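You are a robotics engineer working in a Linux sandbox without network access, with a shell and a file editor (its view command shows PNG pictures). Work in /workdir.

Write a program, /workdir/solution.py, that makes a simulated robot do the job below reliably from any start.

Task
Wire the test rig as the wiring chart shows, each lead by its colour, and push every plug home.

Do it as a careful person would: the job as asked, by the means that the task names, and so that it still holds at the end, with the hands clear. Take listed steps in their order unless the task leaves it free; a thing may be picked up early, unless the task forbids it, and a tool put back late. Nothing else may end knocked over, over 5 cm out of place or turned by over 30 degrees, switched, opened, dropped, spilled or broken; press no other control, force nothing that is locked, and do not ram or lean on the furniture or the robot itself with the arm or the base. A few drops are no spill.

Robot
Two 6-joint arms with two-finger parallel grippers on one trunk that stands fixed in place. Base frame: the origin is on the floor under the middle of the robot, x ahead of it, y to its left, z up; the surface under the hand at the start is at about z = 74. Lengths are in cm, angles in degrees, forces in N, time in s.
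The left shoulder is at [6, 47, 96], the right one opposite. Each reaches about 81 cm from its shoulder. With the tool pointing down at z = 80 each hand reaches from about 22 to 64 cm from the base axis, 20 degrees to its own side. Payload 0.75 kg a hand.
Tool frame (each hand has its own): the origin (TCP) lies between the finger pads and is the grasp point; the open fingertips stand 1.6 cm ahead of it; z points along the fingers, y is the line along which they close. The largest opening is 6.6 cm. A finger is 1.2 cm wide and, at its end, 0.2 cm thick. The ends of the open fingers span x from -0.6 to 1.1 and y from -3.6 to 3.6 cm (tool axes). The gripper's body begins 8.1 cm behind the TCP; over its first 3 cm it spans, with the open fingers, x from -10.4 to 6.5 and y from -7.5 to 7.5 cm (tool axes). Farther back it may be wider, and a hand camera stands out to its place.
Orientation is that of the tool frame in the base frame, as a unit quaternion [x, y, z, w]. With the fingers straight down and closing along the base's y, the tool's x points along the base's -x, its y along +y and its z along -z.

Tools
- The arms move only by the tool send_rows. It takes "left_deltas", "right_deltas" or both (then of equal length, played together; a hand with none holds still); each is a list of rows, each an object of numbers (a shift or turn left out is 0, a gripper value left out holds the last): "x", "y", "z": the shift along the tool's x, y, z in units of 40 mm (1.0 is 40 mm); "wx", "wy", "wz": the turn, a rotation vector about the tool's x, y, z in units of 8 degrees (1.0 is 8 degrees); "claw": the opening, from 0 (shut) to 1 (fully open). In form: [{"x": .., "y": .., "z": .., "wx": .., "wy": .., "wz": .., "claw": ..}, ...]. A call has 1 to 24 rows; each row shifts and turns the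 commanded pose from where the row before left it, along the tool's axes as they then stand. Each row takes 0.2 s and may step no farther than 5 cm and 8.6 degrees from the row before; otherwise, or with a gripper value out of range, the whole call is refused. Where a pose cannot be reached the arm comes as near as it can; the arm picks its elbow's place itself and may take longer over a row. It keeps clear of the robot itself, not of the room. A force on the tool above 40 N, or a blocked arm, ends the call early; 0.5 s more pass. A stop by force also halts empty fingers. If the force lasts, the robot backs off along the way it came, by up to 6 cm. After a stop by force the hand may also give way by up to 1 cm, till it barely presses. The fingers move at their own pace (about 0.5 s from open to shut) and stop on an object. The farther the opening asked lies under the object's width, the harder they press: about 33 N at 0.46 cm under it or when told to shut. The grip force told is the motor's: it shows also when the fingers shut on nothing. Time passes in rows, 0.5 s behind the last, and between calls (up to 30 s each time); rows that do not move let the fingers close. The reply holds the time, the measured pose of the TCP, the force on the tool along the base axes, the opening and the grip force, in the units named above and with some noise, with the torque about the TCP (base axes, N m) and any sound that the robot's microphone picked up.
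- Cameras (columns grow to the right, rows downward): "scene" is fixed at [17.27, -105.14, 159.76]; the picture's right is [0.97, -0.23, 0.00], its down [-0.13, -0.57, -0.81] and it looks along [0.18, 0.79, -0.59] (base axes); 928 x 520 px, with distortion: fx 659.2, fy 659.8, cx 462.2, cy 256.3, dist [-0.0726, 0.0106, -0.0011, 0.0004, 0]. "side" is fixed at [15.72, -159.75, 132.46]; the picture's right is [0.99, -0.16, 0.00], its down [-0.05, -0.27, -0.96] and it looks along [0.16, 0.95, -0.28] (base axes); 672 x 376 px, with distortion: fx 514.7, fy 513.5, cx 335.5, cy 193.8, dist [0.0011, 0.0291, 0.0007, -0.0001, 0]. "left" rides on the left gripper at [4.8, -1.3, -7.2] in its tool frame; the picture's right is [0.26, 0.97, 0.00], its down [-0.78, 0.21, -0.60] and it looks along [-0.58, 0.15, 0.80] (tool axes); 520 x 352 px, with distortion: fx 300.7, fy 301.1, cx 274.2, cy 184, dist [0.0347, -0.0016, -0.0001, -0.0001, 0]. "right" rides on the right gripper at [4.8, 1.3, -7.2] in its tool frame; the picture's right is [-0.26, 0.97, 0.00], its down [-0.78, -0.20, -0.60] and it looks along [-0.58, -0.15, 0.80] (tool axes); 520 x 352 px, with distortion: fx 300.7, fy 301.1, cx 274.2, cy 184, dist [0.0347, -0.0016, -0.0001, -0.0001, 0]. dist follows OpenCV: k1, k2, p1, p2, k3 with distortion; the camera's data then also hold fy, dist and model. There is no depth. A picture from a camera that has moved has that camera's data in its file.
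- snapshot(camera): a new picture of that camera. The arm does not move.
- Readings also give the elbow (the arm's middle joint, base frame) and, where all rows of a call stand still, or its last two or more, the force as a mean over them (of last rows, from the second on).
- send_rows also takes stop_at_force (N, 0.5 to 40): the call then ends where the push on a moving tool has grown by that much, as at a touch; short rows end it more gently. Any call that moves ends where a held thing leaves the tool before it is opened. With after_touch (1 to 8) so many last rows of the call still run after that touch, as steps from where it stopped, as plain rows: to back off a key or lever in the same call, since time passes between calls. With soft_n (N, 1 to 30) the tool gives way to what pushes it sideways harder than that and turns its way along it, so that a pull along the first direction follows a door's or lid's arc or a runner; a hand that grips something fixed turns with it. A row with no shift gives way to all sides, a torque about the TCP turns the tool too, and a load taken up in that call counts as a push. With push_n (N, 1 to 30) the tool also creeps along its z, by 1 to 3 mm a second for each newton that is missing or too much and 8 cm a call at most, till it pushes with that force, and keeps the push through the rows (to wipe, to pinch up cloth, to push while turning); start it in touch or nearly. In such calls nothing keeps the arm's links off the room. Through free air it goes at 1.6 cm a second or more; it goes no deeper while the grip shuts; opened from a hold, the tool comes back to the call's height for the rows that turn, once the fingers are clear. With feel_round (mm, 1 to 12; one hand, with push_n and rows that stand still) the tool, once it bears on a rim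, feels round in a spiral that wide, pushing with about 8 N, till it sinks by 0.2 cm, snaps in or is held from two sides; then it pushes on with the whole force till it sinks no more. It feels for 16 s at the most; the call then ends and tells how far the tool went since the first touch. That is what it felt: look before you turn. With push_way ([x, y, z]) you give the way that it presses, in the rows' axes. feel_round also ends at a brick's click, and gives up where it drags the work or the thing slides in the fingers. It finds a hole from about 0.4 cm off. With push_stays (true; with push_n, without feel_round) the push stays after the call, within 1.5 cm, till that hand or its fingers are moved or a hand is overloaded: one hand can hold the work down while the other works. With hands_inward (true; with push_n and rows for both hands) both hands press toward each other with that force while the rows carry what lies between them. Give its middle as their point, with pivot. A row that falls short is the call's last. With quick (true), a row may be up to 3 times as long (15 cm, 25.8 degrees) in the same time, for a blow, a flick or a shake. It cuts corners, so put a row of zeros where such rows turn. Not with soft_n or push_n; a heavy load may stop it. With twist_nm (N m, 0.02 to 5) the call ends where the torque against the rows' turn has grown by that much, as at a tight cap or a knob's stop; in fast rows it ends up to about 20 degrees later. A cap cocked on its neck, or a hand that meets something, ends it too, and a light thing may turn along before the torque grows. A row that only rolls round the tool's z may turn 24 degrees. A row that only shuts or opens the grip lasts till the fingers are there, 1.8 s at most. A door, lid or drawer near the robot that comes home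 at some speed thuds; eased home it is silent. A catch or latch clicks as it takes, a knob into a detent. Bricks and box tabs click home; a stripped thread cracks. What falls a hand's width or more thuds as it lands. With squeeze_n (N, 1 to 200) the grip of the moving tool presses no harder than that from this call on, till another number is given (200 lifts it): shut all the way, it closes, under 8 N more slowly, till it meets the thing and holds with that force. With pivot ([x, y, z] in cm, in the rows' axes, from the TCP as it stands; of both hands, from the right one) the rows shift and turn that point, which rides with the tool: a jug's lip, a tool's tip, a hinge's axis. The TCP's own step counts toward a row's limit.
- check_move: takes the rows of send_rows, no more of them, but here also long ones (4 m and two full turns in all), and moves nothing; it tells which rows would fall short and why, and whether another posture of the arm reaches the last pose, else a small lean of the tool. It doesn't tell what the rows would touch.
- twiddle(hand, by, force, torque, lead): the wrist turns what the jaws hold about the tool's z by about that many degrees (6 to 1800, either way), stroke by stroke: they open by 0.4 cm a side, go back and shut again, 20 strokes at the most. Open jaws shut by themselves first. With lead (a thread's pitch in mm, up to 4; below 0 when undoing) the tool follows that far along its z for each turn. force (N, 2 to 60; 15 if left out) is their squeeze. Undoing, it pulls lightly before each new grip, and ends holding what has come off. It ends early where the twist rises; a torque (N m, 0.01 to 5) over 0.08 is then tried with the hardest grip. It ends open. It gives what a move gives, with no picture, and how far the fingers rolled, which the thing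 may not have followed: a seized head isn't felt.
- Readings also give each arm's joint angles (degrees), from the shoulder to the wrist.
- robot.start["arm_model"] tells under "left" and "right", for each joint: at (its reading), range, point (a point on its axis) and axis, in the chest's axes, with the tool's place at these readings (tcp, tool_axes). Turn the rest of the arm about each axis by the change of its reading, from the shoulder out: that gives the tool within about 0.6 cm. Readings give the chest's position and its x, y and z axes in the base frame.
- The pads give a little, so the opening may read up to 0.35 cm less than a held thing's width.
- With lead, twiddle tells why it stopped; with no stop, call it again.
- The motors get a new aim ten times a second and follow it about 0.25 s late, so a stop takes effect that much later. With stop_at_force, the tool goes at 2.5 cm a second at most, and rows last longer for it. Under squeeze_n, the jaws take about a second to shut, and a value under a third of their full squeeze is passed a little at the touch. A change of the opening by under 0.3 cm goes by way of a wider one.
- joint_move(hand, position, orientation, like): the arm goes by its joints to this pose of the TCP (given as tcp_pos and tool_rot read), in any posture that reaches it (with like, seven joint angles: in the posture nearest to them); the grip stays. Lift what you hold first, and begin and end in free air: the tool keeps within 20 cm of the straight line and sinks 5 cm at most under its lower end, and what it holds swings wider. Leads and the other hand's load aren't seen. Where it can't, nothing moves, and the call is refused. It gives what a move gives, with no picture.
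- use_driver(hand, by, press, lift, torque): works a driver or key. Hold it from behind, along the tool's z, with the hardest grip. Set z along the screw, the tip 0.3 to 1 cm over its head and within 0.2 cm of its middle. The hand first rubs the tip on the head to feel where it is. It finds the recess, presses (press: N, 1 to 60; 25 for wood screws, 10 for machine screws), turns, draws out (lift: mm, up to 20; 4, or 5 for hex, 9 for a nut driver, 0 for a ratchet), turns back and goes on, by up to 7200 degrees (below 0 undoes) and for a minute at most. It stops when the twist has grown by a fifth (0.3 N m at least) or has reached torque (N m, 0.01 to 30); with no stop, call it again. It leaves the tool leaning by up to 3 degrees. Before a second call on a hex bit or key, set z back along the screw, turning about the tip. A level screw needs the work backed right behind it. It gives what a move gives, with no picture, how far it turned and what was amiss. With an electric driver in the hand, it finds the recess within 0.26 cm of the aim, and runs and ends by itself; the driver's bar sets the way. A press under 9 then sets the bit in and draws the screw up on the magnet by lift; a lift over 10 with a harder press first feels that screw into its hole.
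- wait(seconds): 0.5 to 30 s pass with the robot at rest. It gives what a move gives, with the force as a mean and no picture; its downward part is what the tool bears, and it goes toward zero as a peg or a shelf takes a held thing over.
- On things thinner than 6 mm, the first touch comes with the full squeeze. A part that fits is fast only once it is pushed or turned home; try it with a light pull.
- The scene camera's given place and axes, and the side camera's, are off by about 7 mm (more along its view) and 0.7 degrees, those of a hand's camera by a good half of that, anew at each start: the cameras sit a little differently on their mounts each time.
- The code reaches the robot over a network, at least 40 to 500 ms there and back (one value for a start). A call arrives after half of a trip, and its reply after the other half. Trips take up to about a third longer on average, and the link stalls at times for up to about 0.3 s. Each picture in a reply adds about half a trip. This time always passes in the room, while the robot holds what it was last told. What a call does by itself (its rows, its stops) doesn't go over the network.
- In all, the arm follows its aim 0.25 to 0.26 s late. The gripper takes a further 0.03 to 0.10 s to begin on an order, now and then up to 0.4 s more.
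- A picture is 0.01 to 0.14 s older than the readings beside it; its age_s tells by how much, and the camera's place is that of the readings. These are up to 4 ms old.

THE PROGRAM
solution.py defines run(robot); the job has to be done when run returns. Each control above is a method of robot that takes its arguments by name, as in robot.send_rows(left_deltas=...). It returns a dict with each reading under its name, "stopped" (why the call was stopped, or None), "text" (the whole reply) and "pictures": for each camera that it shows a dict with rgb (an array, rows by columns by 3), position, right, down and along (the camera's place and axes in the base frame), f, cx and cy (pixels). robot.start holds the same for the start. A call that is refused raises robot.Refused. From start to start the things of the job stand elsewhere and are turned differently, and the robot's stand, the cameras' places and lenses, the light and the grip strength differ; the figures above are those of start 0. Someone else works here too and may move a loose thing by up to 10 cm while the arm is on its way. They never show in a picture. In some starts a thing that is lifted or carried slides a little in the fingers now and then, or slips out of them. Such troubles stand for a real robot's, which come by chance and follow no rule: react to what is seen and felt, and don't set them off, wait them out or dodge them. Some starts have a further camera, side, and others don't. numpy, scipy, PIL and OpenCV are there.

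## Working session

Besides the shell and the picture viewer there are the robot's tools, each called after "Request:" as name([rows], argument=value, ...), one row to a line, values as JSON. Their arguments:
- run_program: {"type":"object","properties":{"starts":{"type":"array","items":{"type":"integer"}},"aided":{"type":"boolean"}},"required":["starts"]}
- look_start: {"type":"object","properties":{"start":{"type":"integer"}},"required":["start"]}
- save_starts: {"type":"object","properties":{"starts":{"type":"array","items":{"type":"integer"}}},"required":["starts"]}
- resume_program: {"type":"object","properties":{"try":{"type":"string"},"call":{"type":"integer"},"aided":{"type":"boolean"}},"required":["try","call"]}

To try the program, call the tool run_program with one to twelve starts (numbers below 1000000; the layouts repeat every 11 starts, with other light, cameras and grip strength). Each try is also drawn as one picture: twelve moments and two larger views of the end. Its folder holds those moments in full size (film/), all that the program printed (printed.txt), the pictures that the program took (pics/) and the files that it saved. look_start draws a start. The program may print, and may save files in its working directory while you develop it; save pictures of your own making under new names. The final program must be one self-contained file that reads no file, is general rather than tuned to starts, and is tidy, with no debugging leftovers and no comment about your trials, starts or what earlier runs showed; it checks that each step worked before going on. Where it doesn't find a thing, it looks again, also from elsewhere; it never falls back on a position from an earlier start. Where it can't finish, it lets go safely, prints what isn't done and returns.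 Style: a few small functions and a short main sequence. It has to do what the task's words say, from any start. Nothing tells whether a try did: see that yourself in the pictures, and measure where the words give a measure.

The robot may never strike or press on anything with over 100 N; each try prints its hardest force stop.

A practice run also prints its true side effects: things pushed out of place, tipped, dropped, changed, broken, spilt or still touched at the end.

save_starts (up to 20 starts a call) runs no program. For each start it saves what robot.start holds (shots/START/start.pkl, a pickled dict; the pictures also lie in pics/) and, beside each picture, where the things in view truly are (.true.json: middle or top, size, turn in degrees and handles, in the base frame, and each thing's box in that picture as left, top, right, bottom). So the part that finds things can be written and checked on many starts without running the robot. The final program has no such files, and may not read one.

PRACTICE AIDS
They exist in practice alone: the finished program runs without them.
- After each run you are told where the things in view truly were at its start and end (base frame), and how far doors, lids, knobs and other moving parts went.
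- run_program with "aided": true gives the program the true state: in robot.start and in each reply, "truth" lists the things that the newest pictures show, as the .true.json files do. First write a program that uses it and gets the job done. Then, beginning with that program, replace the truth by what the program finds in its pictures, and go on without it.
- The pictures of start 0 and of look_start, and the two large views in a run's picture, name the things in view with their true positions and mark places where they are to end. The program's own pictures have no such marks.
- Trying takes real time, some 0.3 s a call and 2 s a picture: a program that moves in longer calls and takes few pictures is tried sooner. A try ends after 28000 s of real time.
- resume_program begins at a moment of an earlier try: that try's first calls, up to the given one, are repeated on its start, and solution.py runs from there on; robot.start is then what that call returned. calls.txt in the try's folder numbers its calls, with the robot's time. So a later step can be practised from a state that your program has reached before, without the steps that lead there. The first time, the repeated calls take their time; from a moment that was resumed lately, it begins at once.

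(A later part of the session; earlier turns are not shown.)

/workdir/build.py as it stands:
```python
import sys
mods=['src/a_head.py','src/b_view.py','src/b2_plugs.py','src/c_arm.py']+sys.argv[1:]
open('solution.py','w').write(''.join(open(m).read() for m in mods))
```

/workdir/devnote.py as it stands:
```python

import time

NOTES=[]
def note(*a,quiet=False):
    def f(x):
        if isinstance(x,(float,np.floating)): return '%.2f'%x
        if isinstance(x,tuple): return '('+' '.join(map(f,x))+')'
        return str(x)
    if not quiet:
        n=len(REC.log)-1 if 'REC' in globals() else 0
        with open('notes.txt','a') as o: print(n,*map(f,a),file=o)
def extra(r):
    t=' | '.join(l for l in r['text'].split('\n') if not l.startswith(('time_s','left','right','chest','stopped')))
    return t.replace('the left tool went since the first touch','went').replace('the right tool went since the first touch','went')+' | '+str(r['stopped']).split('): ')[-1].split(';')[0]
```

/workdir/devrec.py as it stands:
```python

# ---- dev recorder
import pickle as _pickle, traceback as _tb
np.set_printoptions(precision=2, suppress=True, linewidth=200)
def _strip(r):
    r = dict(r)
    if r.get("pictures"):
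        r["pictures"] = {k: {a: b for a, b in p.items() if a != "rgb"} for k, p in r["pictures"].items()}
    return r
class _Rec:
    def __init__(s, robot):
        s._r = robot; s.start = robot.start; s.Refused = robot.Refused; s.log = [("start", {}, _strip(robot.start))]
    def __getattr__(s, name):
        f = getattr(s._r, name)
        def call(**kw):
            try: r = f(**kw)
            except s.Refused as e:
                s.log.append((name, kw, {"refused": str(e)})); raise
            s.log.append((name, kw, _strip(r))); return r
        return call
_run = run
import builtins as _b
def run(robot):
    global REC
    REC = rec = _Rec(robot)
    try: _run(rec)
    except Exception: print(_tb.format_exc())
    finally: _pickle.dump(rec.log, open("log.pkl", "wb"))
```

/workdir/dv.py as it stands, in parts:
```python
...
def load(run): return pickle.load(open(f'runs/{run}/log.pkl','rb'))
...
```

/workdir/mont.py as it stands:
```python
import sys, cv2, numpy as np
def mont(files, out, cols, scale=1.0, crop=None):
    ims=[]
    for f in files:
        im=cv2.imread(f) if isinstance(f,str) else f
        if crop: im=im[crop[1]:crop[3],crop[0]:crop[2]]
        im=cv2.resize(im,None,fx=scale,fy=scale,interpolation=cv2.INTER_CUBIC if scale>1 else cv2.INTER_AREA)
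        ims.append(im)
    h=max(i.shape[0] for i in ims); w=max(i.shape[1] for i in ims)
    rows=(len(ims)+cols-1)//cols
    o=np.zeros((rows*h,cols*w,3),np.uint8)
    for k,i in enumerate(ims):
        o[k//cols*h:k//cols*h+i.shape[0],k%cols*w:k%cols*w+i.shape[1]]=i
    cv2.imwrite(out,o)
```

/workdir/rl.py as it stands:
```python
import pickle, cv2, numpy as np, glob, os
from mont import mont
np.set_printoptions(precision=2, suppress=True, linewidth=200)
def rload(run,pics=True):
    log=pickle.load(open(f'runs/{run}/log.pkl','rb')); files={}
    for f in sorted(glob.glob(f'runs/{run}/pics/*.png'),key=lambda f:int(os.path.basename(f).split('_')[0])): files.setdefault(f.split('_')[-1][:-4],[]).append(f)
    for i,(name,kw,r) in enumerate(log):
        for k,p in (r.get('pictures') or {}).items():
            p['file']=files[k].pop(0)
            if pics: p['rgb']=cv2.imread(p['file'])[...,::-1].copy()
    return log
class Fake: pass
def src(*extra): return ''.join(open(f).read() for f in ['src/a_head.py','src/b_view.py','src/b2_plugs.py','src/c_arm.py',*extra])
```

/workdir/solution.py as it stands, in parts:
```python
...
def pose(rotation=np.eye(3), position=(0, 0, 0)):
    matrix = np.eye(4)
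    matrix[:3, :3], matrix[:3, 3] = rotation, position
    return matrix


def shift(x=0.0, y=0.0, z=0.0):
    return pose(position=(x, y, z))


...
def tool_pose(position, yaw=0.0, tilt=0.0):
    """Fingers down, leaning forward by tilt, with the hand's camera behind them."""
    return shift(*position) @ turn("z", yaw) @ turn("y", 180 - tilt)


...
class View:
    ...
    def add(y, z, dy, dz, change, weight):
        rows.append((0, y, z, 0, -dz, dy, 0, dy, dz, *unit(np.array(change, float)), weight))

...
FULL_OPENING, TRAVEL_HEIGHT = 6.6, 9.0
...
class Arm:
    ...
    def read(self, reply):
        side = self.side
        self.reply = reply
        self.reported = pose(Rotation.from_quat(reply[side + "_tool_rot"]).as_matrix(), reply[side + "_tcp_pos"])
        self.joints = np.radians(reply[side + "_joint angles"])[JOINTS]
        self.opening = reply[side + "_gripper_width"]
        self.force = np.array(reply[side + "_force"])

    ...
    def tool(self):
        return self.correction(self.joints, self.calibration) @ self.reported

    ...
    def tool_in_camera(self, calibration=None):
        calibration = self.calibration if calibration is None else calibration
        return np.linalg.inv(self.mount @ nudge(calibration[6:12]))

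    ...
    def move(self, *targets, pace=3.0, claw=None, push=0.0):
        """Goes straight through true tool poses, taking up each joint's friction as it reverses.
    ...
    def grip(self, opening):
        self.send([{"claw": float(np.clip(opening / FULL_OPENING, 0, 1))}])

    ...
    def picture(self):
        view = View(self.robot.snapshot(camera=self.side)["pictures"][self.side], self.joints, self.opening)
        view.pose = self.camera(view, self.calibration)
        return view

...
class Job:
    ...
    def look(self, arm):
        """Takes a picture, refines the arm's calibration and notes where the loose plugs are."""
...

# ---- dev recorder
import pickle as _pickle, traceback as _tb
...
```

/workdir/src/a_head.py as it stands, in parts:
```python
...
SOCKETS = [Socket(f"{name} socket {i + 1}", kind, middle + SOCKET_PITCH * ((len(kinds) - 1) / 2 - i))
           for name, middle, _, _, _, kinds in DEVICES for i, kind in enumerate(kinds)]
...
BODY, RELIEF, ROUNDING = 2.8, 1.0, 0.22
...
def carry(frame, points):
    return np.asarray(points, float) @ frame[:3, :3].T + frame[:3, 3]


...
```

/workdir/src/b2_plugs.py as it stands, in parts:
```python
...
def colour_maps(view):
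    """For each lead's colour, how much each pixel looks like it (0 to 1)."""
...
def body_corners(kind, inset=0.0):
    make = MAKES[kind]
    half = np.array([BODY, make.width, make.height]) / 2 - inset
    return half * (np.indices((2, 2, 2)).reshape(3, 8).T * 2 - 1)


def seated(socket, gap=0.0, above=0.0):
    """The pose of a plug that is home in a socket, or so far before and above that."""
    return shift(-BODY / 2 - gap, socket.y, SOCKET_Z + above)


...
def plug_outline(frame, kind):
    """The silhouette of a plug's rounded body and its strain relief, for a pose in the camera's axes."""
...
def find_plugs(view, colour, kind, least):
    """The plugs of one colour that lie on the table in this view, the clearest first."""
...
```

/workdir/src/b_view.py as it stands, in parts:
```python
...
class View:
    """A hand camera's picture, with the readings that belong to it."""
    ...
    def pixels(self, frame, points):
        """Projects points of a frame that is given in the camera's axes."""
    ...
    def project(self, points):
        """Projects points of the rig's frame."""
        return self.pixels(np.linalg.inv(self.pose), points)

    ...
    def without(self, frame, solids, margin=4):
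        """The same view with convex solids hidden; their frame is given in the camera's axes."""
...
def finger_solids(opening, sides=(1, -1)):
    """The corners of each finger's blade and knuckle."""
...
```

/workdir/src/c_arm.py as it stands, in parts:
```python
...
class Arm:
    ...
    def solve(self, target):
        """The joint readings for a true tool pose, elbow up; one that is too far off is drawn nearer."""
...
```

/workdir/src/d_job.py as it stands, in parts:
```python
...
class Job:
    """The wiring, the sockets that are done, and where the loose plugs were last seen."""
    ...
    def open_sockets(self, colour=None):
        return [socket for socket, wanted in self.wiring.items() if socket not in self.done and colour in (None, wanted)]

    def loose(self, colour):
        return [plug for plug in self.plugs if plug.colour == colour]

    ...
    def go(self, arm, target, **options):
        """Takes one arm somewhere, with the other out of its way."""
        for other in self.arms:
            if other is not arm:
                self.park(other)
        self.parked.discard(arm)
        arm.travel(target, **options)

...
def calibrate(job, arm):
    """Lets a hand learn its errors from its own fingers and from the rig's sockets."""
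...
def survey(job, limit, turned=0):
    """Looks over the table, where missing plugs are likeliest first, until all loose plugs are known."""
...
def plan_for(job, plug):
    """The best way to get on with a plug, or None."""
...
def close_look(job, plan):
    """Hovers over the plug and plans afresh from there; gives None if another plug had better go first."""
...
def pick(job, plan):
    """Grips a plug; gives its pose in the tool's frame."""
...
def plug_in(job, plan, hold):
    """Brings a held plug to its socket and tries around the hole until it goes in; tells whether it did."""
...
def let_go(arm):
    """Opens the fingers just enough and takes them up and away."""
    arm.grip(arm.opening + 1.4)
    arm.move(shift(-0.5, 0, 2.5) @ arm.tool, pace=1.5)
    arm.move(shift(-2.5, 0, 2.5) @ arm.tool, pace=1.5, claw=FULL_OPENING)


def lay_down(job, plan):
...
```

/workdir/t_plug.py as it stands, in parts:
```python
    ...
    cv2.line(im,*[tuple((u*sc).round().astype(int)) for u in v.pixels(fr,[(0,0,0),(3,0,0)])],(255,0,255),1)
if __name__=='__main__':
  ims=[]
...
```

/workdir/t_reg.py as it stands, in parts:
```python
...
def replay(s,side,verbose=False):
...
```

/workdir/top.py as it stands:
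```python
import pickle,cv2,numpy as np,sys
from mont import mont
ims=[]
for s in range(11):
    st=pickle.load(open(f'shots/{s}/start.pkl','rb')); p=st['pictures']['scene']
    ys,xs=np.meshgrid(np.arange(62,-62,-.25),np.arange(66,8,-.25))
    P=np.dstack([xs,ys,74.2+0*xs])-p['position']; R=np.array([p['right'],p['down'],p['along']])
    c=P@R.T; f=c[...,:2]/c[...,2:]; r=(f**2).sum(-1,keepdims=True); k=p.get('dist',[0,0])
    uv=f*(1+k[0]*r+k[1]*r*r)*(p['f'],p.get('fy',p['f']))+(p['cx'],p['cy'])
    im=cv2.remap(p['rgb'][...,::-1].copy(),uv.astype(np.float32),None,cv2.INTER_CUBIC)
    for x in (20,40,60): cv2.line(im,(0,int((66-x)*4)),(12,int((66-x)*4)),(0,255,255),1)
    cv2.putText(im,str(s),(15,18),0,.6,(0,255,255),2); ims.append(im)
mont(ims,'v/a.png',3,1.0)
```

View /workdir/v/a.png

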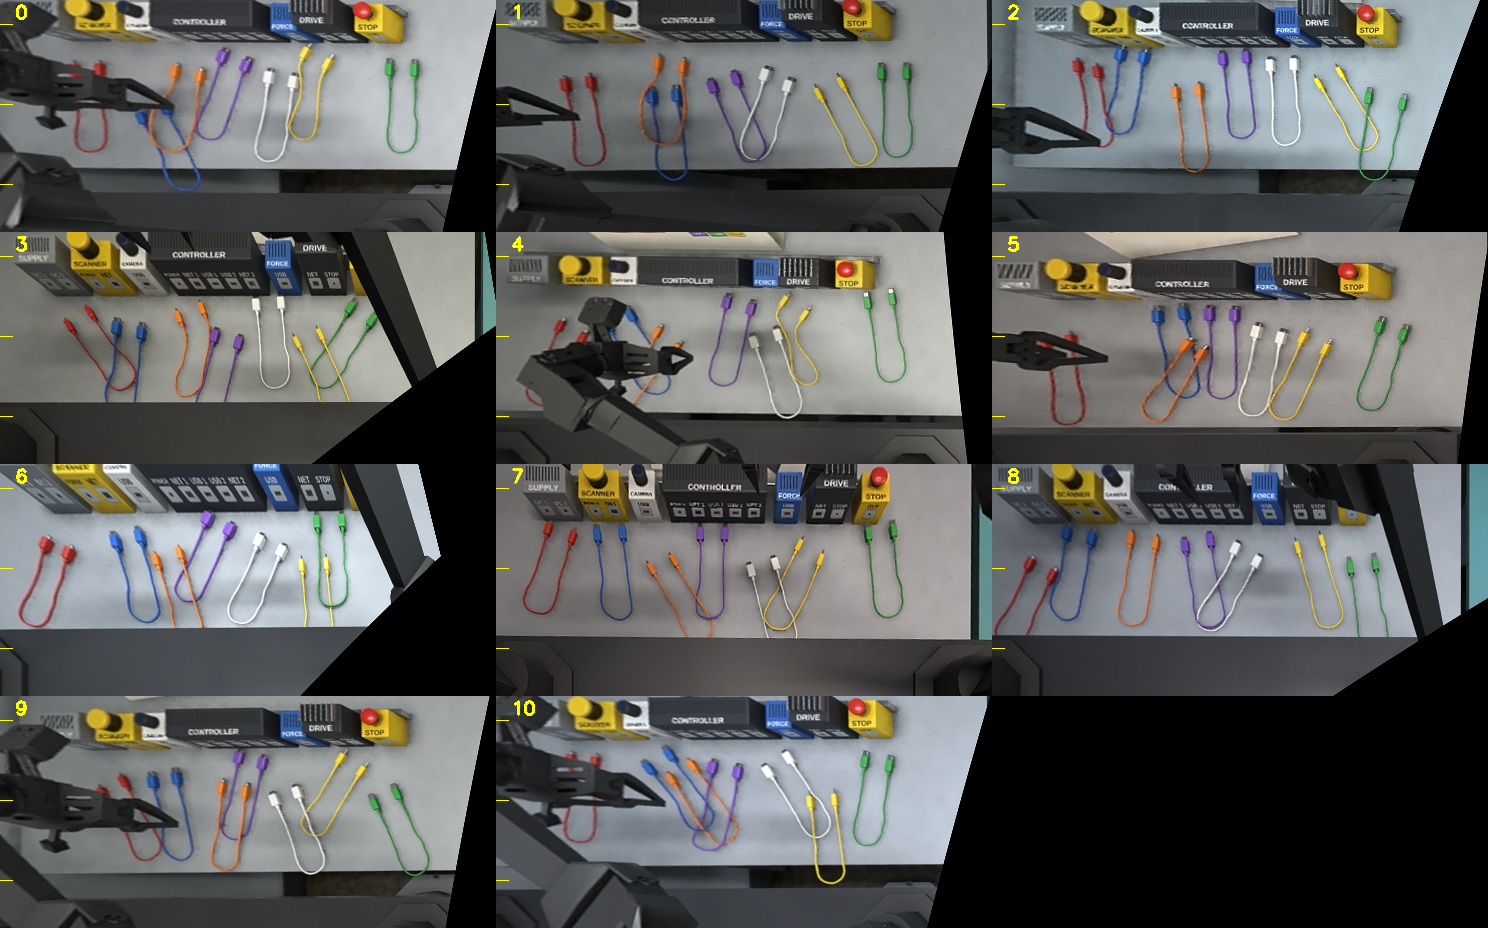

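```bash
cd /workdir && cat > replay.py <<'E'
"""python replay.py RUN... : replays the run's own program on its log and stores every look's pose -> runs/RUN/views.pkl"""
import sys,pickle,os,re
from rl import *
class Refused(Exception): pass
class Replay:
    Refused=Refused
    def __init__(s,log): s.log=log; s.i=0; s.start=log[0][2]
    def __getattr__(s,name):
        def call(**kw):
            s.i+=1
            n,k,r=s.log[s.i]; assert n==name,(s.i,n,name)
            if 'refused' in r: raise Refused(r['refused'])
            return r
        return call
for run in sys.argv[1:]:
    log=rload(run); text=open(f'runs/{run}/solution.py').read().split('# ---- dev recorder')[0]
    g={'__name__':'m'}; exec(text,g); g['note']=lambda *a,**k:None
    rp=Replay(log); out={}; look=g['Job'].look
    def mylook(job,arm,*a,**k):
        pic=look(job,arm,*a,**k)
        out[rp.i]=dict(pose=pic.pose,joints=pic.joints,opening=pic.opening,side=arm.side,tic=arm.tool_in_camera(),cal=arm.calibration,done=[s.name for s in job.done],file=pic.picture['file'],lens={k:v for k,v in pic.picture.items() if k!='rgb'})
        return pic
    g['Job'].look=mylook
    try: g['run'](rp)
    except Exception as e: print('ended',repr(e))
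    pickle.dump(out,open(f'runs/{run}/views.pkl','wb')); print(run,rp.i,len(log),len(out))
E
(python replay.py 015_start0 015_start1 & python replay.py 015_start2 015_start3; wait) | grep -v "Not wired\|Trouble"; grep -h seat runs/015_start[0-3]/notes.txt | cut -c1-90 | sed 's/socket //' | awk '{printf "%s | ", $0} NR%2==0{print ""}' | head -30; python - <<'E'
import pickle
st=pickle.load(open('/workdir/shots/0/start.pkl','rb')); print(st['arm_model']['left']['range'])
E
```

```text
015_start0 398 399 66
015_start1 423 424 100
015_start2 598 599 101
015_start3 381 382 96
58 seat SCANNER 2 37 0.93 0.99 [ 0.05 -0.02 -0.  ] | 80 seat DRIVE 2 26 0.63 0.99 [-0.06  0.02  0.01] | 
101 seat CONTROLLER 5 38 0.84 0.95 [-0.01 -0.   -0.  ] | 123 seat DRIVE 1 36 0.80 0.95 [-0.01  0.02 -0.  ] | 
143 seat STOP 1 23 0.56 0.99 [0.05 0.03 0.  ] | 177 seat FORCE 1 40 0.98 0.96 [-0.03  0.01  0.  ] | 
209 seat CONTROLLER 4 37 0.82 0.94 [ 0.03 -0.    0.01] | 232 seat CONTROLLER 2 29 0.81 0.99 [0.03 0.01 0.  ] | 
254 seat CAMERA 1 45 0.98 0.99 [-0.06 -0.01  0.  ] | 278 seat SUPPLY 2 42 0.95 0.99 [-0.06 -0.02  0.  ] | 
298 seat SUPPLY 1 37 0.84 0.99 [ 0.03 -0.04  0.01] | 328 seat CONTROLLER 3 46 1.00 0.99 [0.   0.   0.01] | 
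378 seat SCANNER 1 35 0.88 0.99 [ 0.05 -0.02  0.01] | 397 seat CONTROLLER 1 32 0.80 0.99 [0.04 0.06 0.02] | 
51 seat SUPPLY 1 33 0.75 0.99 [-0.02  0.03  0.01] | 72 seat CAMERA 1 45 1.00 0.99 [0.02 0.02 0.  ] | 
94 seat CONTROLLER 5 45 1.00 0.95 [-0.05 -0.02 -0.  ] | 118 seat DRIVE 1 39 0.87 0.95 [ 0.01 -0.02 -0.  ] | 
139 seat FORCE 1 40 0.95 0.96 [-0.13  0.03  0.  ] | 161 seat CONTROLLER 4 43 0.93 0.95 [-0.07 -0.01  0.01] | 
218 seat SCANNER 1 27 0.66 0.99 [ 0.07 -0.    0.  ] | 238 seat CONTROLLER 1 35 0.81 0.99 [-0.05  0.02  0.  ] | 
260 seat SUPPLY 2 39 0.91 0.99 [0.01 0.   0.  ] | 283 seat CONTROLLER 3 42 0.95 0.99 [-0.19  0.04  0.01] | 
306 seat STOP 1 27 0.66 0.99 [-0.06 -0.01  0.  ] | 329 seat DRIVE 2 30 0.73 0.99 [-0.    0.01  0.  ] | 
164 seat STOP 1 29 0.71 0.99 [-0.08 -0.02  0.  ] | 186 seat DRIVE 2 30 0.75 0.99 [-0.05 -0.04  0.  ] | 
214 seat FORCE 1 38 1.00 0.96 [-0.16  0.02  0.01] | 279 seat CONTROLLER 4 33 0.73 0.95 [ 0.02 -0.02  0.  ] | 
301 seat CONTROLLER 2 36 0.80 0.99 [0.   0.03 0.  ] | 321 seat SCANNER 2 41 0.98 0.99 [-0.08  0.02  0.  ] | 
342 seat SUPPLY 2 42 0.98 0.99 [-0.02 -0.02  0.01] | 361 seat SUPPLY 1 37 0.84 0.99 [-0.    0.01  0.  ] | 
410 seat CONTROLLER 3 45 1.00 0.99 [-0.09 -0.04  0.  ] | 432 seat DRIVE 1 34 0.76 0.96 [ 0.02  0.01 -0.  ] | 
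456 seat CONTROLLER 5 36 0.80 0.97 [-0.04 -0.08 -0.  ] | 500 seat CONTROLLER 1 25 0.68 0.98 [0.1  0.17 0.01] | 
595 seat SCANNER 1 34 0.83 0.99 [-0.02 -0.03  0.01] | 56 seat SCANNER 2 39 0.93 0.99 [ 0.05 -0.04 -0.  ] | 
76 seat CAMERA 1 45 1.00 0.99 [ 0.02 -0.06  0.  ] | 98 seat CONTROLLER 5 34 0.77 0.96 [ 0.01 -0.02  0.01] | 
119 seat DRIVE 1 36 0.80 0.96 [0.05 0.   0.01] | 164 seat CONTROLLER 2 40 0.89 0.99 [ 0.02 -0.01  0.01] | 
186 seat CONTROLLER 1 35 0.81 0.99 [0.01 0.   0.01] | 206 seat SUPPLY 2 40 0.93 0.99 [ 0.06 -0.02  0.01] | 
226 seat SUPPLY 1 35 0.81 0.99 [ 0.07 -0.09  0.  ] | 380 seat STOP 1 22 0.54 0.99 [ 0.07 -0.01  0.  ] | 
[[-175.0, 175.0], [-104.0, 70.0], [0.0, 0.0], [2.0, 178.0], [-175.0, 175.0], [-105.0, 126.0], [-175.0, 175.0]]
```

```bash
cd /workdir && cat > vl.py <<'E'
from rl import *
def note(*a,**k): pass
exec(src())
KIND=dict(orange='dc',red='dc',blue='net',white='usb',purple='usb',green='net',yellow='jack')
_c={}
def views(run):
    if run not in _c: _c[run]=pickle.load(open(f'runs/{run}/views.pkl','rb'))
    return _c[run]
def hull(kind): return np.r_[body_corners(kind), [(-BODY / 2 - RELIEF, y, z) for y in (-0.3, 0.3) for z in (-0.3, 0.3)]]
def getview(run,i,hide=True):
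    V=views(run); i=max(k for k in V if k<=i); d=V[i]
    pic=dict(d['lens']); pic['rgb']=cv2.imread(d['file'])[...,::-1].copy()
    v=View(pic,d['joints'],d['opening']); v.pose=d['pose']; v.index=i; v.tic=d['tic']; v.side=d['side']
    w=v.without(d['tic'],finger_solids(v.opening)); v.maps=w.maps=colour_maps(w)
    v.done=w.done=[s for s in SOCKETS if s.name in d['done']]
    if not hide: return v
    return w.without(np.linalg.inv(v.pose),[carry(seated(s),hull(s.kind)) for s in w.done])
def draw(v,plugs=(),lines=(),text='',z=1):
    im=cv2.resize(v.picture['rgb'][...,::-1],None,fx=z,fy=z,interpolation=cv2.INTER_CUBIC); tx=[]
    for p in plugs:
        f=np.linalg.solve(v.pose,p.pose); px=(v.pixels(f,plug_outline(f,p.kind).points)+.5)*z
        for x,y in px: cv2.circle(im,(int(x),int(y)),1 if z>1 else 0,(0,255,0) if p.colour!='green' else (255,0,255),-1)
        tx.append((px.mean(0),'%.2f'%p.quality))
    for L in lines:
        for x,y in (v.project(L)+.5)*z: cv2.circle(im,(int(x),int(y)),2,(255,255,0),-1)
    im=im[::-1,::-1].copy(); H,W=im.shape[:2]
    for (x,y),t in tx: cv2.putText(im,t,(int(W-x+12),int(H-y-14)),0,.45,(0,255,255),1)
    cv2.putText(im,f'{v.index} {text}',(5,18),0,.6,(0,255,255),2); return im
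E
cat > t1.py <<'E'
from vl import *
cases=[('015_start1',332,'blue'),('015_start1',345,'blue'),('015_start1',349,'blue'),('015_start1',388,'blue'),('015_start3',121,'yellow'),('015_start3',125,'yellow'),('015_start3',249,'purple'),('015_start3',253,'purple'),('015_start3',256,'white'),('015_start3',260,'white'),('015_start3',262,'orange'),('015_start3',264,'orange')]
ims=[]
for run,i,c in cases:
    v=getview(run,i); ims.append(draw(v,find_plugs(v,c,KIND[c],0.1),text=c))
mont(ims,'v/a.png',3,1)
E
python t1.py
```

```text
(no output)
```

View /workdir/v/a.png

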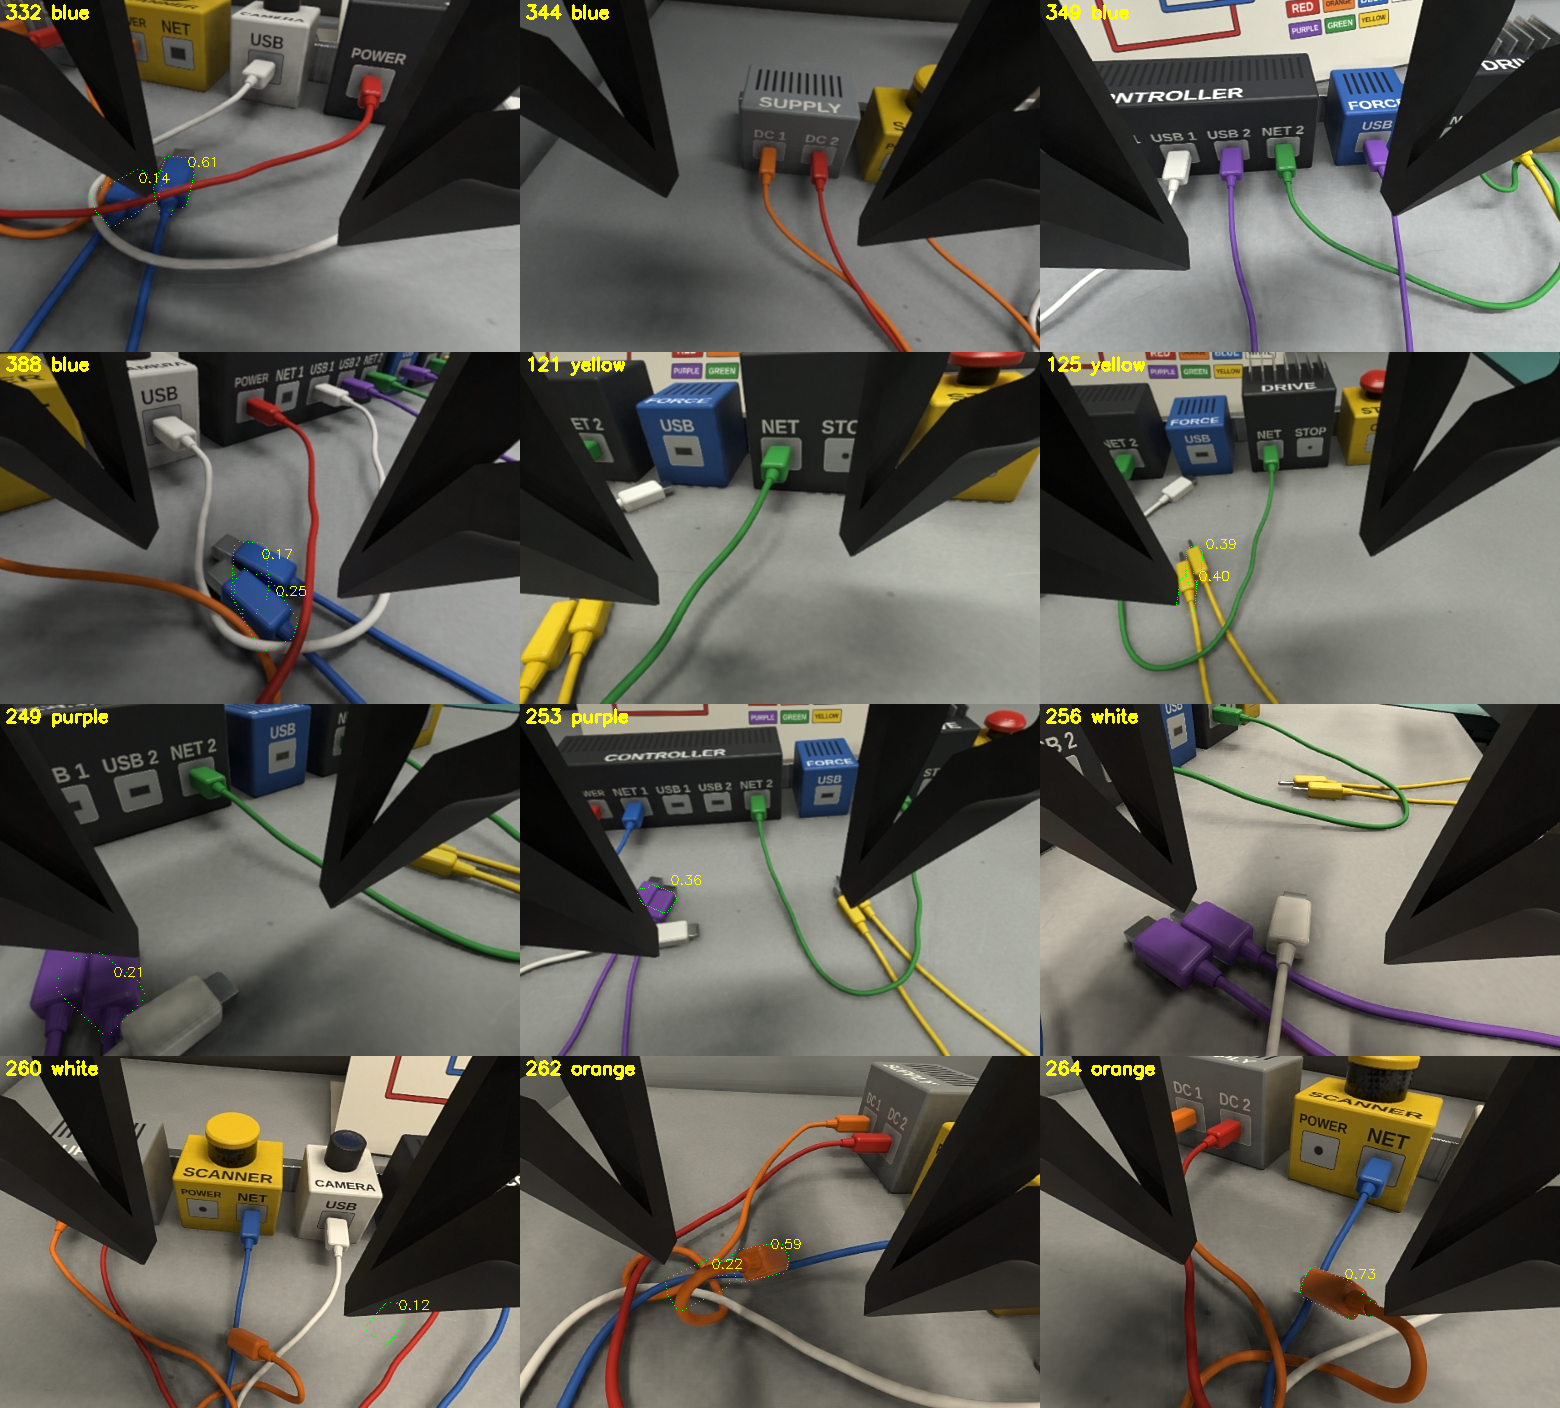

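```bash
cd /workdir
cat > x8.py <<'E'

def run(robot):
    job = Job(robot)
    for arm in job.arms:
        calibrate(job, arm)
    job.wiring = dict(zip(SOCKETS, "orange red orange blue white red blue white purple green purple green yellow yellow".split()))
    survey(job, 12)
    cams = [c for c in ("scene", "side") if c in robot.start["pictures"]]
    def snap(tag):
        for c in cams[:1]:
            robot.snapshot(camera=c)
        note("snap", tag, arm.tool[:3, 3], arm.force)
    for colour in ("yellow", "white", "orange"):
        plug = max(job.loose(colour), key=lambda p: p.quality)
        plan = close_look(job, plan_for(job, plug))
        arm = plan.arm
        hold = pick(job, plan)
        sockets = job.open_sockets(colour)
        first = min(sockets, key=lambda s: -arm.sign * s.y)
        other = [s for s in sockets if s is not first][0]
        x, y = plan.plug.pose[:2, 3]
        def at(x, y, z): return tool_pose((x, y, z), 0, plan.grip.tilt)
        arm.move(shift(z=4) @ arm.tool, at(-12, y, 25), pace=3); snap("half")
        arm.move(at(-10, y, 48), pace=3); snap("up")
        arm.move(at(-5, other.y, 48), pace=2); snap("over")
        robot.wait(seconds=1.5); snap("over2")
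        if len(cams) > 1: robot.snapshot(camera="side")
        arm.move(at(-5, other.y, 41), pace=2); snap("touch")
        arm.move(at(-14, other.y, 30), pace=2); snap("back")
        arm.move(at(-14, (other.y + first.y) / 2, 16), pace=2); snap("low")
        plan = plan._replace(socket=first)
        if plug_in(job, plan, hold):
            job.done.add(first); let_go(arm)
        else:
            lay_down(job, plan)
        job.go(arm, tool_pose((-22, other.y, 18), 0, 0), claw=FULL_OPENING); job.look(arm); snap("end")
        survey(job, 3)
E
python build.py src/d_job.py x8.py devnote.py devrec.py && python -m py_compile solution.py
```

```text
(no output)
```

Request:
run_program(starts=[10,0,7])

```text
start 10: the program ran to its end; ended at 179 s after 135 calls; force stops 0; side effects: none; picture: runs/016_start10/film.png
truly, at the start (base frame, cm): red lead middle [37.9, 40.7, 74.3]; red plug middle [50.3, 42.6, 74.6], turned -96.0 degrees; red plug middle [49.6, 36.4, 74.6], turned -96.0 degrees; orange lead middle [36.9, 7.8, 74.5]; orange plug middle [45.3, 17.1, 74.7], turned -59.0 degrees; orange plug middle [48.7, 11.9, 74.6], turned -55.0 degrees; blue lead middle [39.7, 13.3, 74.4]; blue plug middle [48.1, 22.8, 74.7], turned -54.0 degrees; blue plug middle [51.5, 17.6, 74.7], turned -56.0 degrees; white lead middle [38.5, -15.9, 74.3]; white plug middle [47.1, -7.0, 74.6], turned -58.0 degrees; white plug middle [50.5, -12.1, 74.6], turned -58.0 degrees; purple lead middle [35.7, 6.4, 74.8]; purple plug middle [48.2, 7.0, 74.7], turned -102.0 degrees; purple plug middle [47.0, 0.8, 74.6], turned -100.0 degrees; green lead middle [36.9, -32.2, 74.3]
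truly, at the end (base frame, cm): red lead middle [37.9, 40.7, 74.3]; red plug middle [50.3, 42.6, 74.6], turned -96.0 degrees; red plug middle [49.6, 36.4, 74.6], turned -96.0 degrees; orange lead middle [41.2, 34.3, 77.7]; orange plug middle [53.8, 41.7, 77.2], turned -90.0 degrees; orange plug middle [41.8, 23.5, 80.0], turned 64.0 degrees; blue lead middle [38.5, 21.2, 79.8]; blue plug middle [47.5, 24.1, 74.8], turned 107.0 degrees; blue plug middle [50.3, 23.4, 75.7], turned 60.0 degrees; white lead middle [29.8, -0.5, 74.4]; white plug middle [31.4, -11.6, 74.6], turned -180.0 degrees; white plug middle [42.3, -2.2, 74.7], turned -90.0 degrees; purple lead middle [38.7, 16.2, 77.2]; purple plug middle [47.5, 22.6, 76.1], turned -129.0 degrees; purple plug middle [47.3, 1.2, 74.6], turned -136.0 degrees; green lead middle [37.0, -32.1, 74.3]

start 0: the program ran to its end; ended at 236 s after 195 calls; force stops 0; side effects: none; picture: runs/016_start0/film.png
truly, at the start (base frame, cm): red lead middle [36.0, 39.3, 74.3]; red plug middle [48.0, 42.7, 74.6], turned -89.0 degrees; red plug middle [48.2, 36.5, 74.6], turned -89.0 degrees; orange lead middle [35.6, 17.8, 74.7]; orange plug middle [47.8, 17.9, 74.6], turned -101.0 degrees; orange plug middle [46.6, 11.8, 74.6], turned -101.0 degrees; blue lead middle [26.2, 18.0, 74.2]; blue plug middle [36.3, 25.8, 74.7], turned -67.0 degrees; blue plug middle [38.7, 20.1, 74.7], turned -67.0 degrees; white lead middle [34.0, -6.0, 74.3]; white plug middle [46.5, -5.1, 74.6], turned -100.0 degrees; white plug middle [45.4, -11.2, 74.6], turned -100.0 degrees; purple lead middle [39.1, 7.8, 74.3]; purple plug middle [51.6, 6.4, 74.6], turned -111.0 degrees; purple plug middle [49.4, 0.6, 74.6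], turned -111.0 degrees; green lead middle [36.4, -37.9, 74.3]
truly, at the end (base frame, cm): red lead middle [36.4, 39.4, 74.3]; red plug middle [48.8, 42.7, 74.6], turned -88.0 degrees; red plug middle [48.2, 36.5, 74.6], turned -89.0 degrees; orange lead middle [36.4, 40.0, 75.0]; orange plug middle [53.8, 41.7, 77.2], turned -91.0 degrees; orange plug middle [40.3, 31.0, 74.6], turned -103.0 degrees; blue lead middle [25.4, 20.9, 74.1]; blue plug middle [36.4, 25.9, 74.7], turned -77.0 degrees; blue plug middle [38.6, 20.2, 74.7], turned -82.0 degrees; white lead middle [45.8, 43.7, 76.6]; white plug middle [52.4, 34.4, 75.0], turned 68.0 degrees; white plug middle [52.4, 37.8, 75.7], turned -58.0 degrees; purple lead middle [39.1, 7.8, 74.3]; purple plug middle [51.6, 6.4, 74.6], turned -111.0 degrees; purple plug middle [49.4, 0.6, 74.6], turned -111.0 degrees; green lead middle [36.4, -37.9, 74.3]

start 7: the program ran to its end; ended at 120 s after 75 calls; force stops 0; side effects: none; picture: runs/016_start7/film.png
truly, at the start (base frame, cm): red lead middle [35.5, 49.0, 74.3]; red plug middle [48.0, 48.0, 74.6], turned -109.0 degrees; red plug middle [46.0, 42.1, 74.6], turned -109.0 degrees; orange lead middle [29.0, 13.9, 74.3]; orange plug middle [38.4, 22.8, 74.6], turned -59.0 degrees; orange plug middle [40.5, 17.3, 74.7], turned -59.0 degrees; blue lead middle [34.7, 31.8, 74.3]; blue plug middle [46.7, 36.0, 74.7], turned -85.0 degrees; blue plug middle [47.2, 29.8, 74.7], turned -85.0 degrees; white lead middle [27.4, -8.0, 74.3]; white plug middle [38.2, -1.6, 74.6], turned -74.0 degrees; white plug middle [39.9, -7.6, 74.6], turned -74.0 degrees; purple lead middle [35.0, 8.2, 74.4]; purple plug middle [47.2, 10.9, 74.6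], turned -89.0 degrees; purple plug middle [47.2, 4.9, 74.6], turned -93.0 degrees; green lead middle [35.8, -35.1, 74.3]
truly, at the end (base frame, cm): red lead middle [35.5, 49.0, 74.3]; red plug middle [48.0, 48.0, 74.6], turned -109.0 degrees; red plug middle [46.0, 42.1, 74.6], turned -109.0 degrees; orange lead middle [29.0, 13.9, 74.3]; orange plug middle [38.4, 22.8, 74.6], turned -59.0 degrees; orange plug middle [40.5, 17.3, 74.7], turned -59.0 degrees; blue lead middle [34.7, 31.8, 74.3]; blue plug middle [46.7, 36.0, 74.7], turned -85.0 degrees; blue plug middle [47.2, 29.8, 74.7], turned -85.0 degrees; white lead middle [39.5, -9.5, 74.4]; white plug middle [36.4, 0.8, 74.7], turned -152.0 degrees; white plug middle [42.7, 2.6, 74.6], turned 162.0 degrees; purple lead middle [35.1, 8.4, 74.4]; purple plug middle [47.2, 10.9, 74.6], turned -89.0 degrees; purple plug middle [47.3, 5.1, 74.6], turned -98.0 degrees; green lead middle [35.8, -35.1, 74.3]
Traceback (most recent call last):
  File "solution.py", line 1341, in run
    try: _run(rec)
         ~~~~^^^^^
  File "solution.py", line 1279, in run
    arm = plan.arm
          ^^^^^^^^
AttributeError: 'NoneType' object has no attribute 'arm'
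```

```bash
cd /workdir; for s in 0 10 7; do echo == $s; grep -E "snap|IN|MISS|lay|grip|hold" runs/016_start$s/notes.txt | cut -c1-90 | tr '\n' ';' | cut -c1-1500; echo; done; cat > sc.py <<'E'
import sys
from rl import *
run=sys.argv[1]; log=rload(run,False); ims=[]
x0,y0,x1,y1=map(int,sys.argv[2].split(',')); cols=int(sys.argv[3]); lo,hi=(int(sys.argv[4]),int(sys.argv[5])) if len(sys.argv)>4 else (1,9999)
for i,(n,k,r) in enumerate(log):
    if lo<=i<=hi and n=='snapshot' and k['camera']=='scene':
        im=cv2.imread(r['pictures']['scene']['file'])[y0:y1,x0:x1].copy(); cv2.putText(im,str(i),(5,18),0,.6,(0,255,255),2); ims.append(im)
mont(ims,'v/a.png',cols,min(1.0,1600/cols/(x1-x0)))
E
python sc.py 016_start0 330,20,730,480 4 1 130
```

```text
== 0
42 grip 1.10 1.20;44 snap half [-12.02 -21.34  24.99] [ 0.5 -0.2 -3.8];46 snap up [-11.76 -22.37  45.83] [ 0.7  0.1 -4. ];48 snap over [ -6.71 -29.82  45.69] [-10.3  -4.4 -10.4];50 snap over2 [ -6.71 -29.82  45.69] [-10.3  -4.4 -10.4];53 snap touch [ -5.   -28.56  40.99] [14.   6.8  7.9];55 snap back [-14.06 -28.49  30.18] [7.4 4.4 2.7];57 snap low [-14.1  -32.59  15.84] [1.9 0.6 2.8];59 hold [ -0.09 -10.96   0.82] [-0.06 -0.03  0.02] 1.10;65 MISS (0 0) [ 0.01  0.12 -0.02] 6 [-0.09  0.11 -0.13] 8 [-0.07  0.12 -0.15];72 MISS (0 0.15) [0.11 0.02 0.01] 6 [-0.07  0.03  0.2 ] 8 [-0.07  0.04 -0.  ];75 hold [0.06 3.36 0.07] [ 0.11  0.   -0.01] 1.10;81 MISS (0.20 0) [ 0.06 -0.02  0.08] 6 [-0.01  0.18  0.02] 8 [0.   0.19 0.  ];88 MISS (-0.20 0) [ 0.05 -0.06  0.05] 6 [ 0.01 -0.23  0.05] 8 [ 0.02 -0.23  0.03];91 hold [-0.1  -1.57  0.14] [0.08 0.   0.08] 1.10;97 MISS (0 -0.20) [ 0.01 -0.14  0.02] 6 [ 0.06  0.05 -0.25] 8 [ 0.09  0.06 -0.31];109 MISS (0 0.35) [-0.01 -0.01 -0.08] 6 [0.33 0.1  0.54] 8 [0.62 0.11 0.55] 10 [0.79 0.1  ;110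 lay [ -9. -26.] 0.00;118 snap end [-22.1  -28.71  18.03] [ 6.8  4.5 -1.6];125 grip 1.69 1.80;127 snap half [-13.04  -4.77  24.8 ] [ 3.8 -7.2 -0.6];129 snap up [-15.53   3.21  39.94] [  7.7 -11.9   6.8];131 snap over [-10.7    7.55  40.75] [-1.2  1.7 -4.7];133 snap over2 [-10.7    7.55  40.75] [-1.2  1.7 -4.7];136 snap touch [-8.9   5.13 36.41] [-2.2  3.  -1.4];138 snap back [-14.27  -0.09  29.83] [ 0.4 -2.   2.5];140 snap low [-13.83   8.58  16.05] [ 5.9 -8.5

== 10
42 grip 1.12 1.20;44 snap half [-12.27 -25.03  25.02] [ 0.   1.6 -3. ];46 snap up [-10.53 -26.04  47.04] [-8.  -4.9 -7.7];48 snap over [ -6.71 -29.56  45.59] [4.8 2.6 5.2];50 snap over2 [ -6.71 -29.56  45.59] [4.8 2.6 5.2];53 snap touch [ -5.   -28.63  41.47] [13.1  7.7  7.5];55 snap back [-14.2  -28.52  29.93] [6.2 4.4 1.7];57 snap low [-13.86 -32.39  15.92] [0.7 1.  3.2];59 hold [  0.09 -11.33   0.11] [ 0.03 -0.02 -0.02] 1.11;59 lay [ -9. -26.] 0.00;67 snap end [-21.67 -28.56  18.06] [ 6.1  5.  -1.8];73 grip 1.73 1.80;75 snap half [-12.   -13.51  25.37] [ 0.7 -0.4 -3.8];77 snap up [-12.25 -16.26  45.01] [6.  7.8 4.7];79 snap over [-16.06  -3.31  34.09] [-2.1 -2.7 -0.7];81 snap over2 [-16.06  -3.31  34.09] [-2.1 -2.7 -0.7];84 snap touch [-15.2   -1.62  30.88] [0.5 1.8 3.4];86 snap back [-19.25   3.21  24.56] [-2.7 -6.7 -0.8];88 snap low [-15.95   4.55  15.38] [-0.1  0.4  2.4];90 hold [-0.11 -2.3   0.89] [-0.08  0.    0.05] 1.73;90 lay [-13.  -4.] 0.00;98 snap end [-27.05   5.31  15.21] [-0.5  1.2 -3.7];105 grip 1.21 1.30;107 snap half [-12.01  15.3   25.24] [ 0.5 -1.4 -3.9];109 snap up [-12.44  17.29  44.88] [ 0.4 -1.4 -3.2];111 snap over [-6.23 29.77 47.97] [-8.2  3.1 -8.4];113 snap over2 [-6.23 29.77 47.97] [-8.2  3.1 -8.4];116 snap touch [-4.82 28.36 39.77] [11.6 -5.   7.1];118 snap back [-14.    28.61  30.14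] [ 6.4 -4.4  1.3];120 snap low [-14.    34.46  15.69] [ 0.7 -1.   3.3];122 hold [ 0.12  0.99 -0.42] [ 0.01 -0.01 -0.04] 1.21;129 IN (0 0) [ 0.05  0.09 -0.07] 6 [0.27

== 7
44 grip 1.05 1.20;46 snap half [-11.93 -19.96  25.01] [ 0.4  0.3 -5.2];48 snap up [-11.53 -21.75  45.66] [ 1.4  1.3 -4.1];50 snap over [ -6.01 -29.58  47.11] [8.7 5.5 8. ];52 snap over2 [ -6.01 -29.58  47.11] [8.7 5.5 8. ];55 snap touch [ -4.99 -28.51  40.48] [10.6  7.3  7.3];57 snap back [-14.1  -28.54  30.22] [6.  5.9 1.8];59 snap low [-13.96 -32.54  15.82] [1.5 1.9 3.3];61 hold [ -0.01 -11.75   0.53] [ 0.05 -0.03  0.05] 1.04;61 lay [-13. -20.] -25.00;69 snap end [-21.98 -28.82  18.21] [ 4.5  4.9 -1.1];
```

View /workdir/v/a.png

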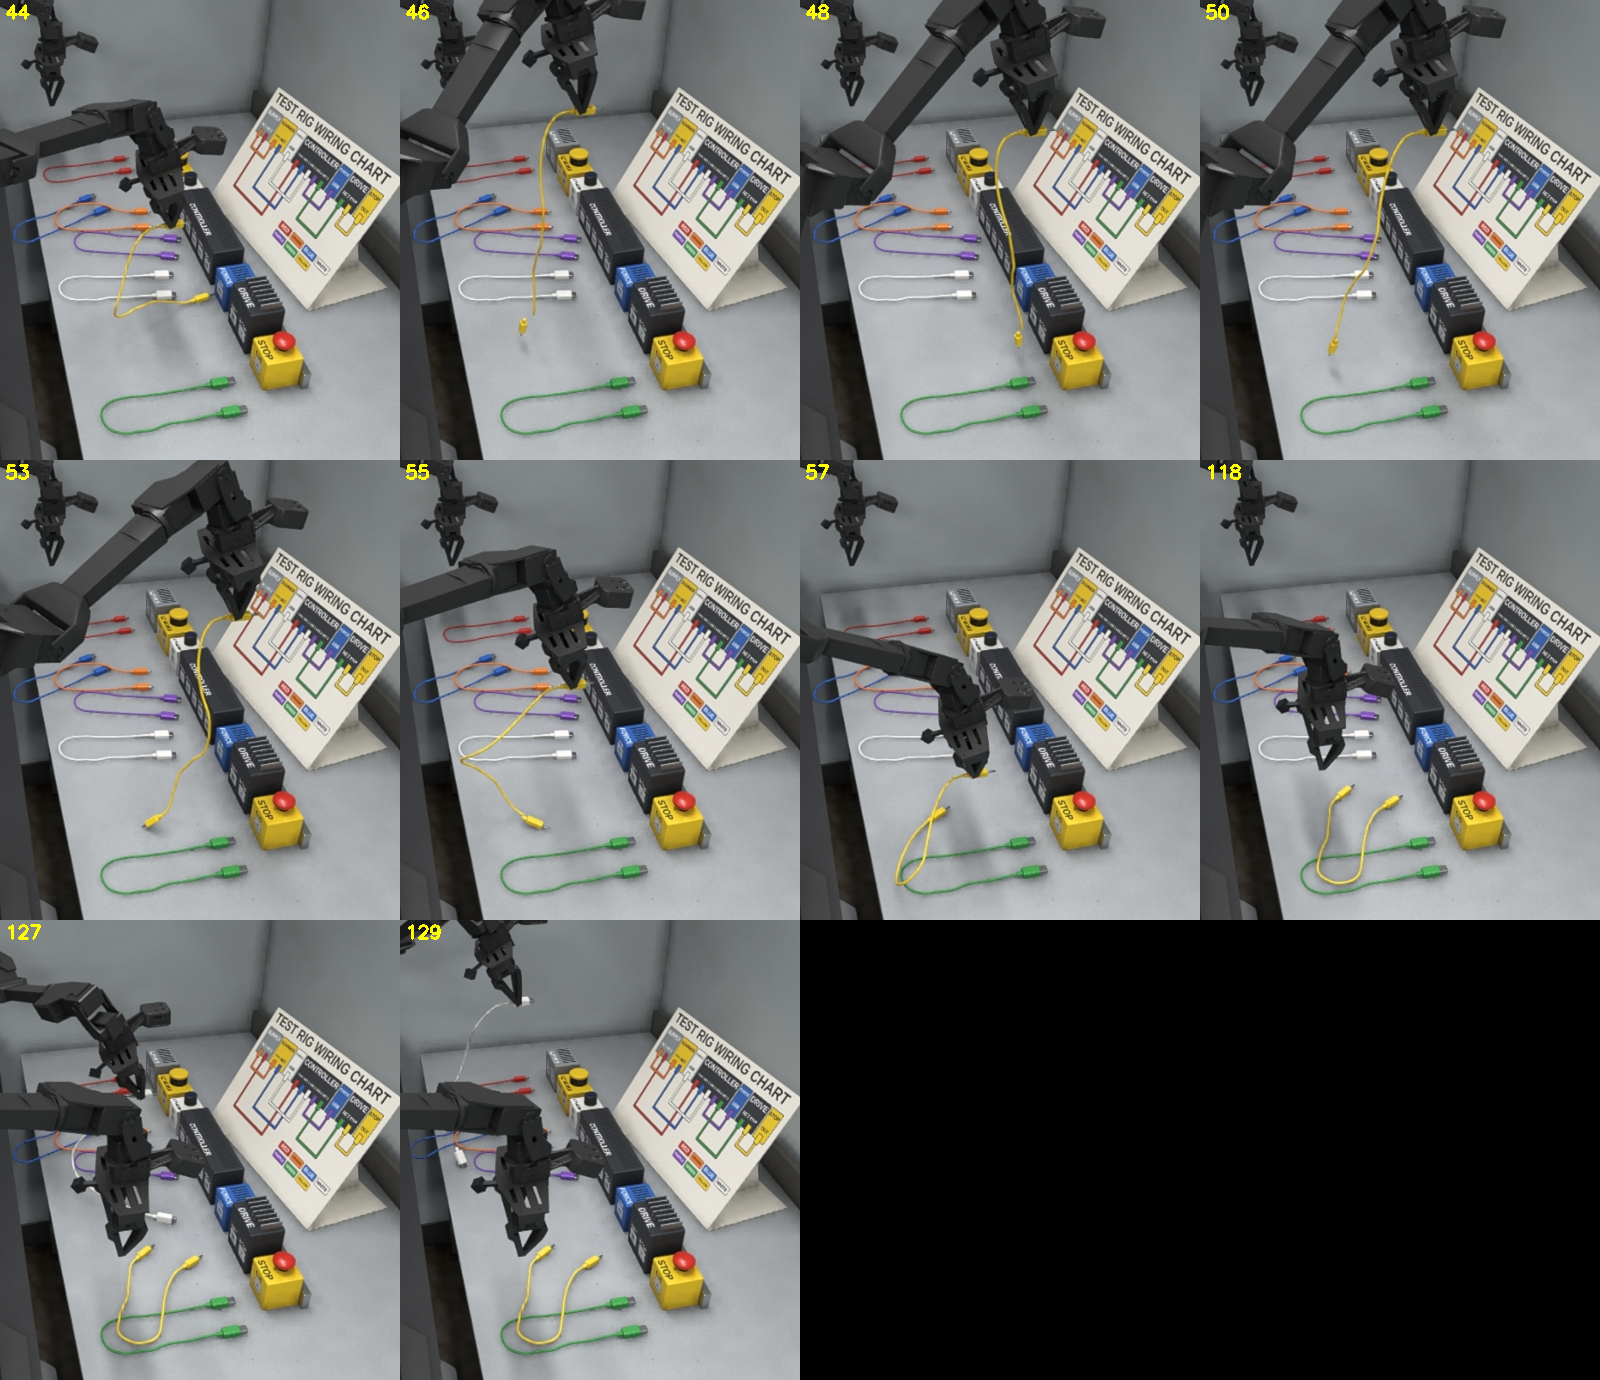

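```bash
cd /workdir && python sc.py 016_start10 300,0,700,400 4 100 140
```

```text
(no output)
```

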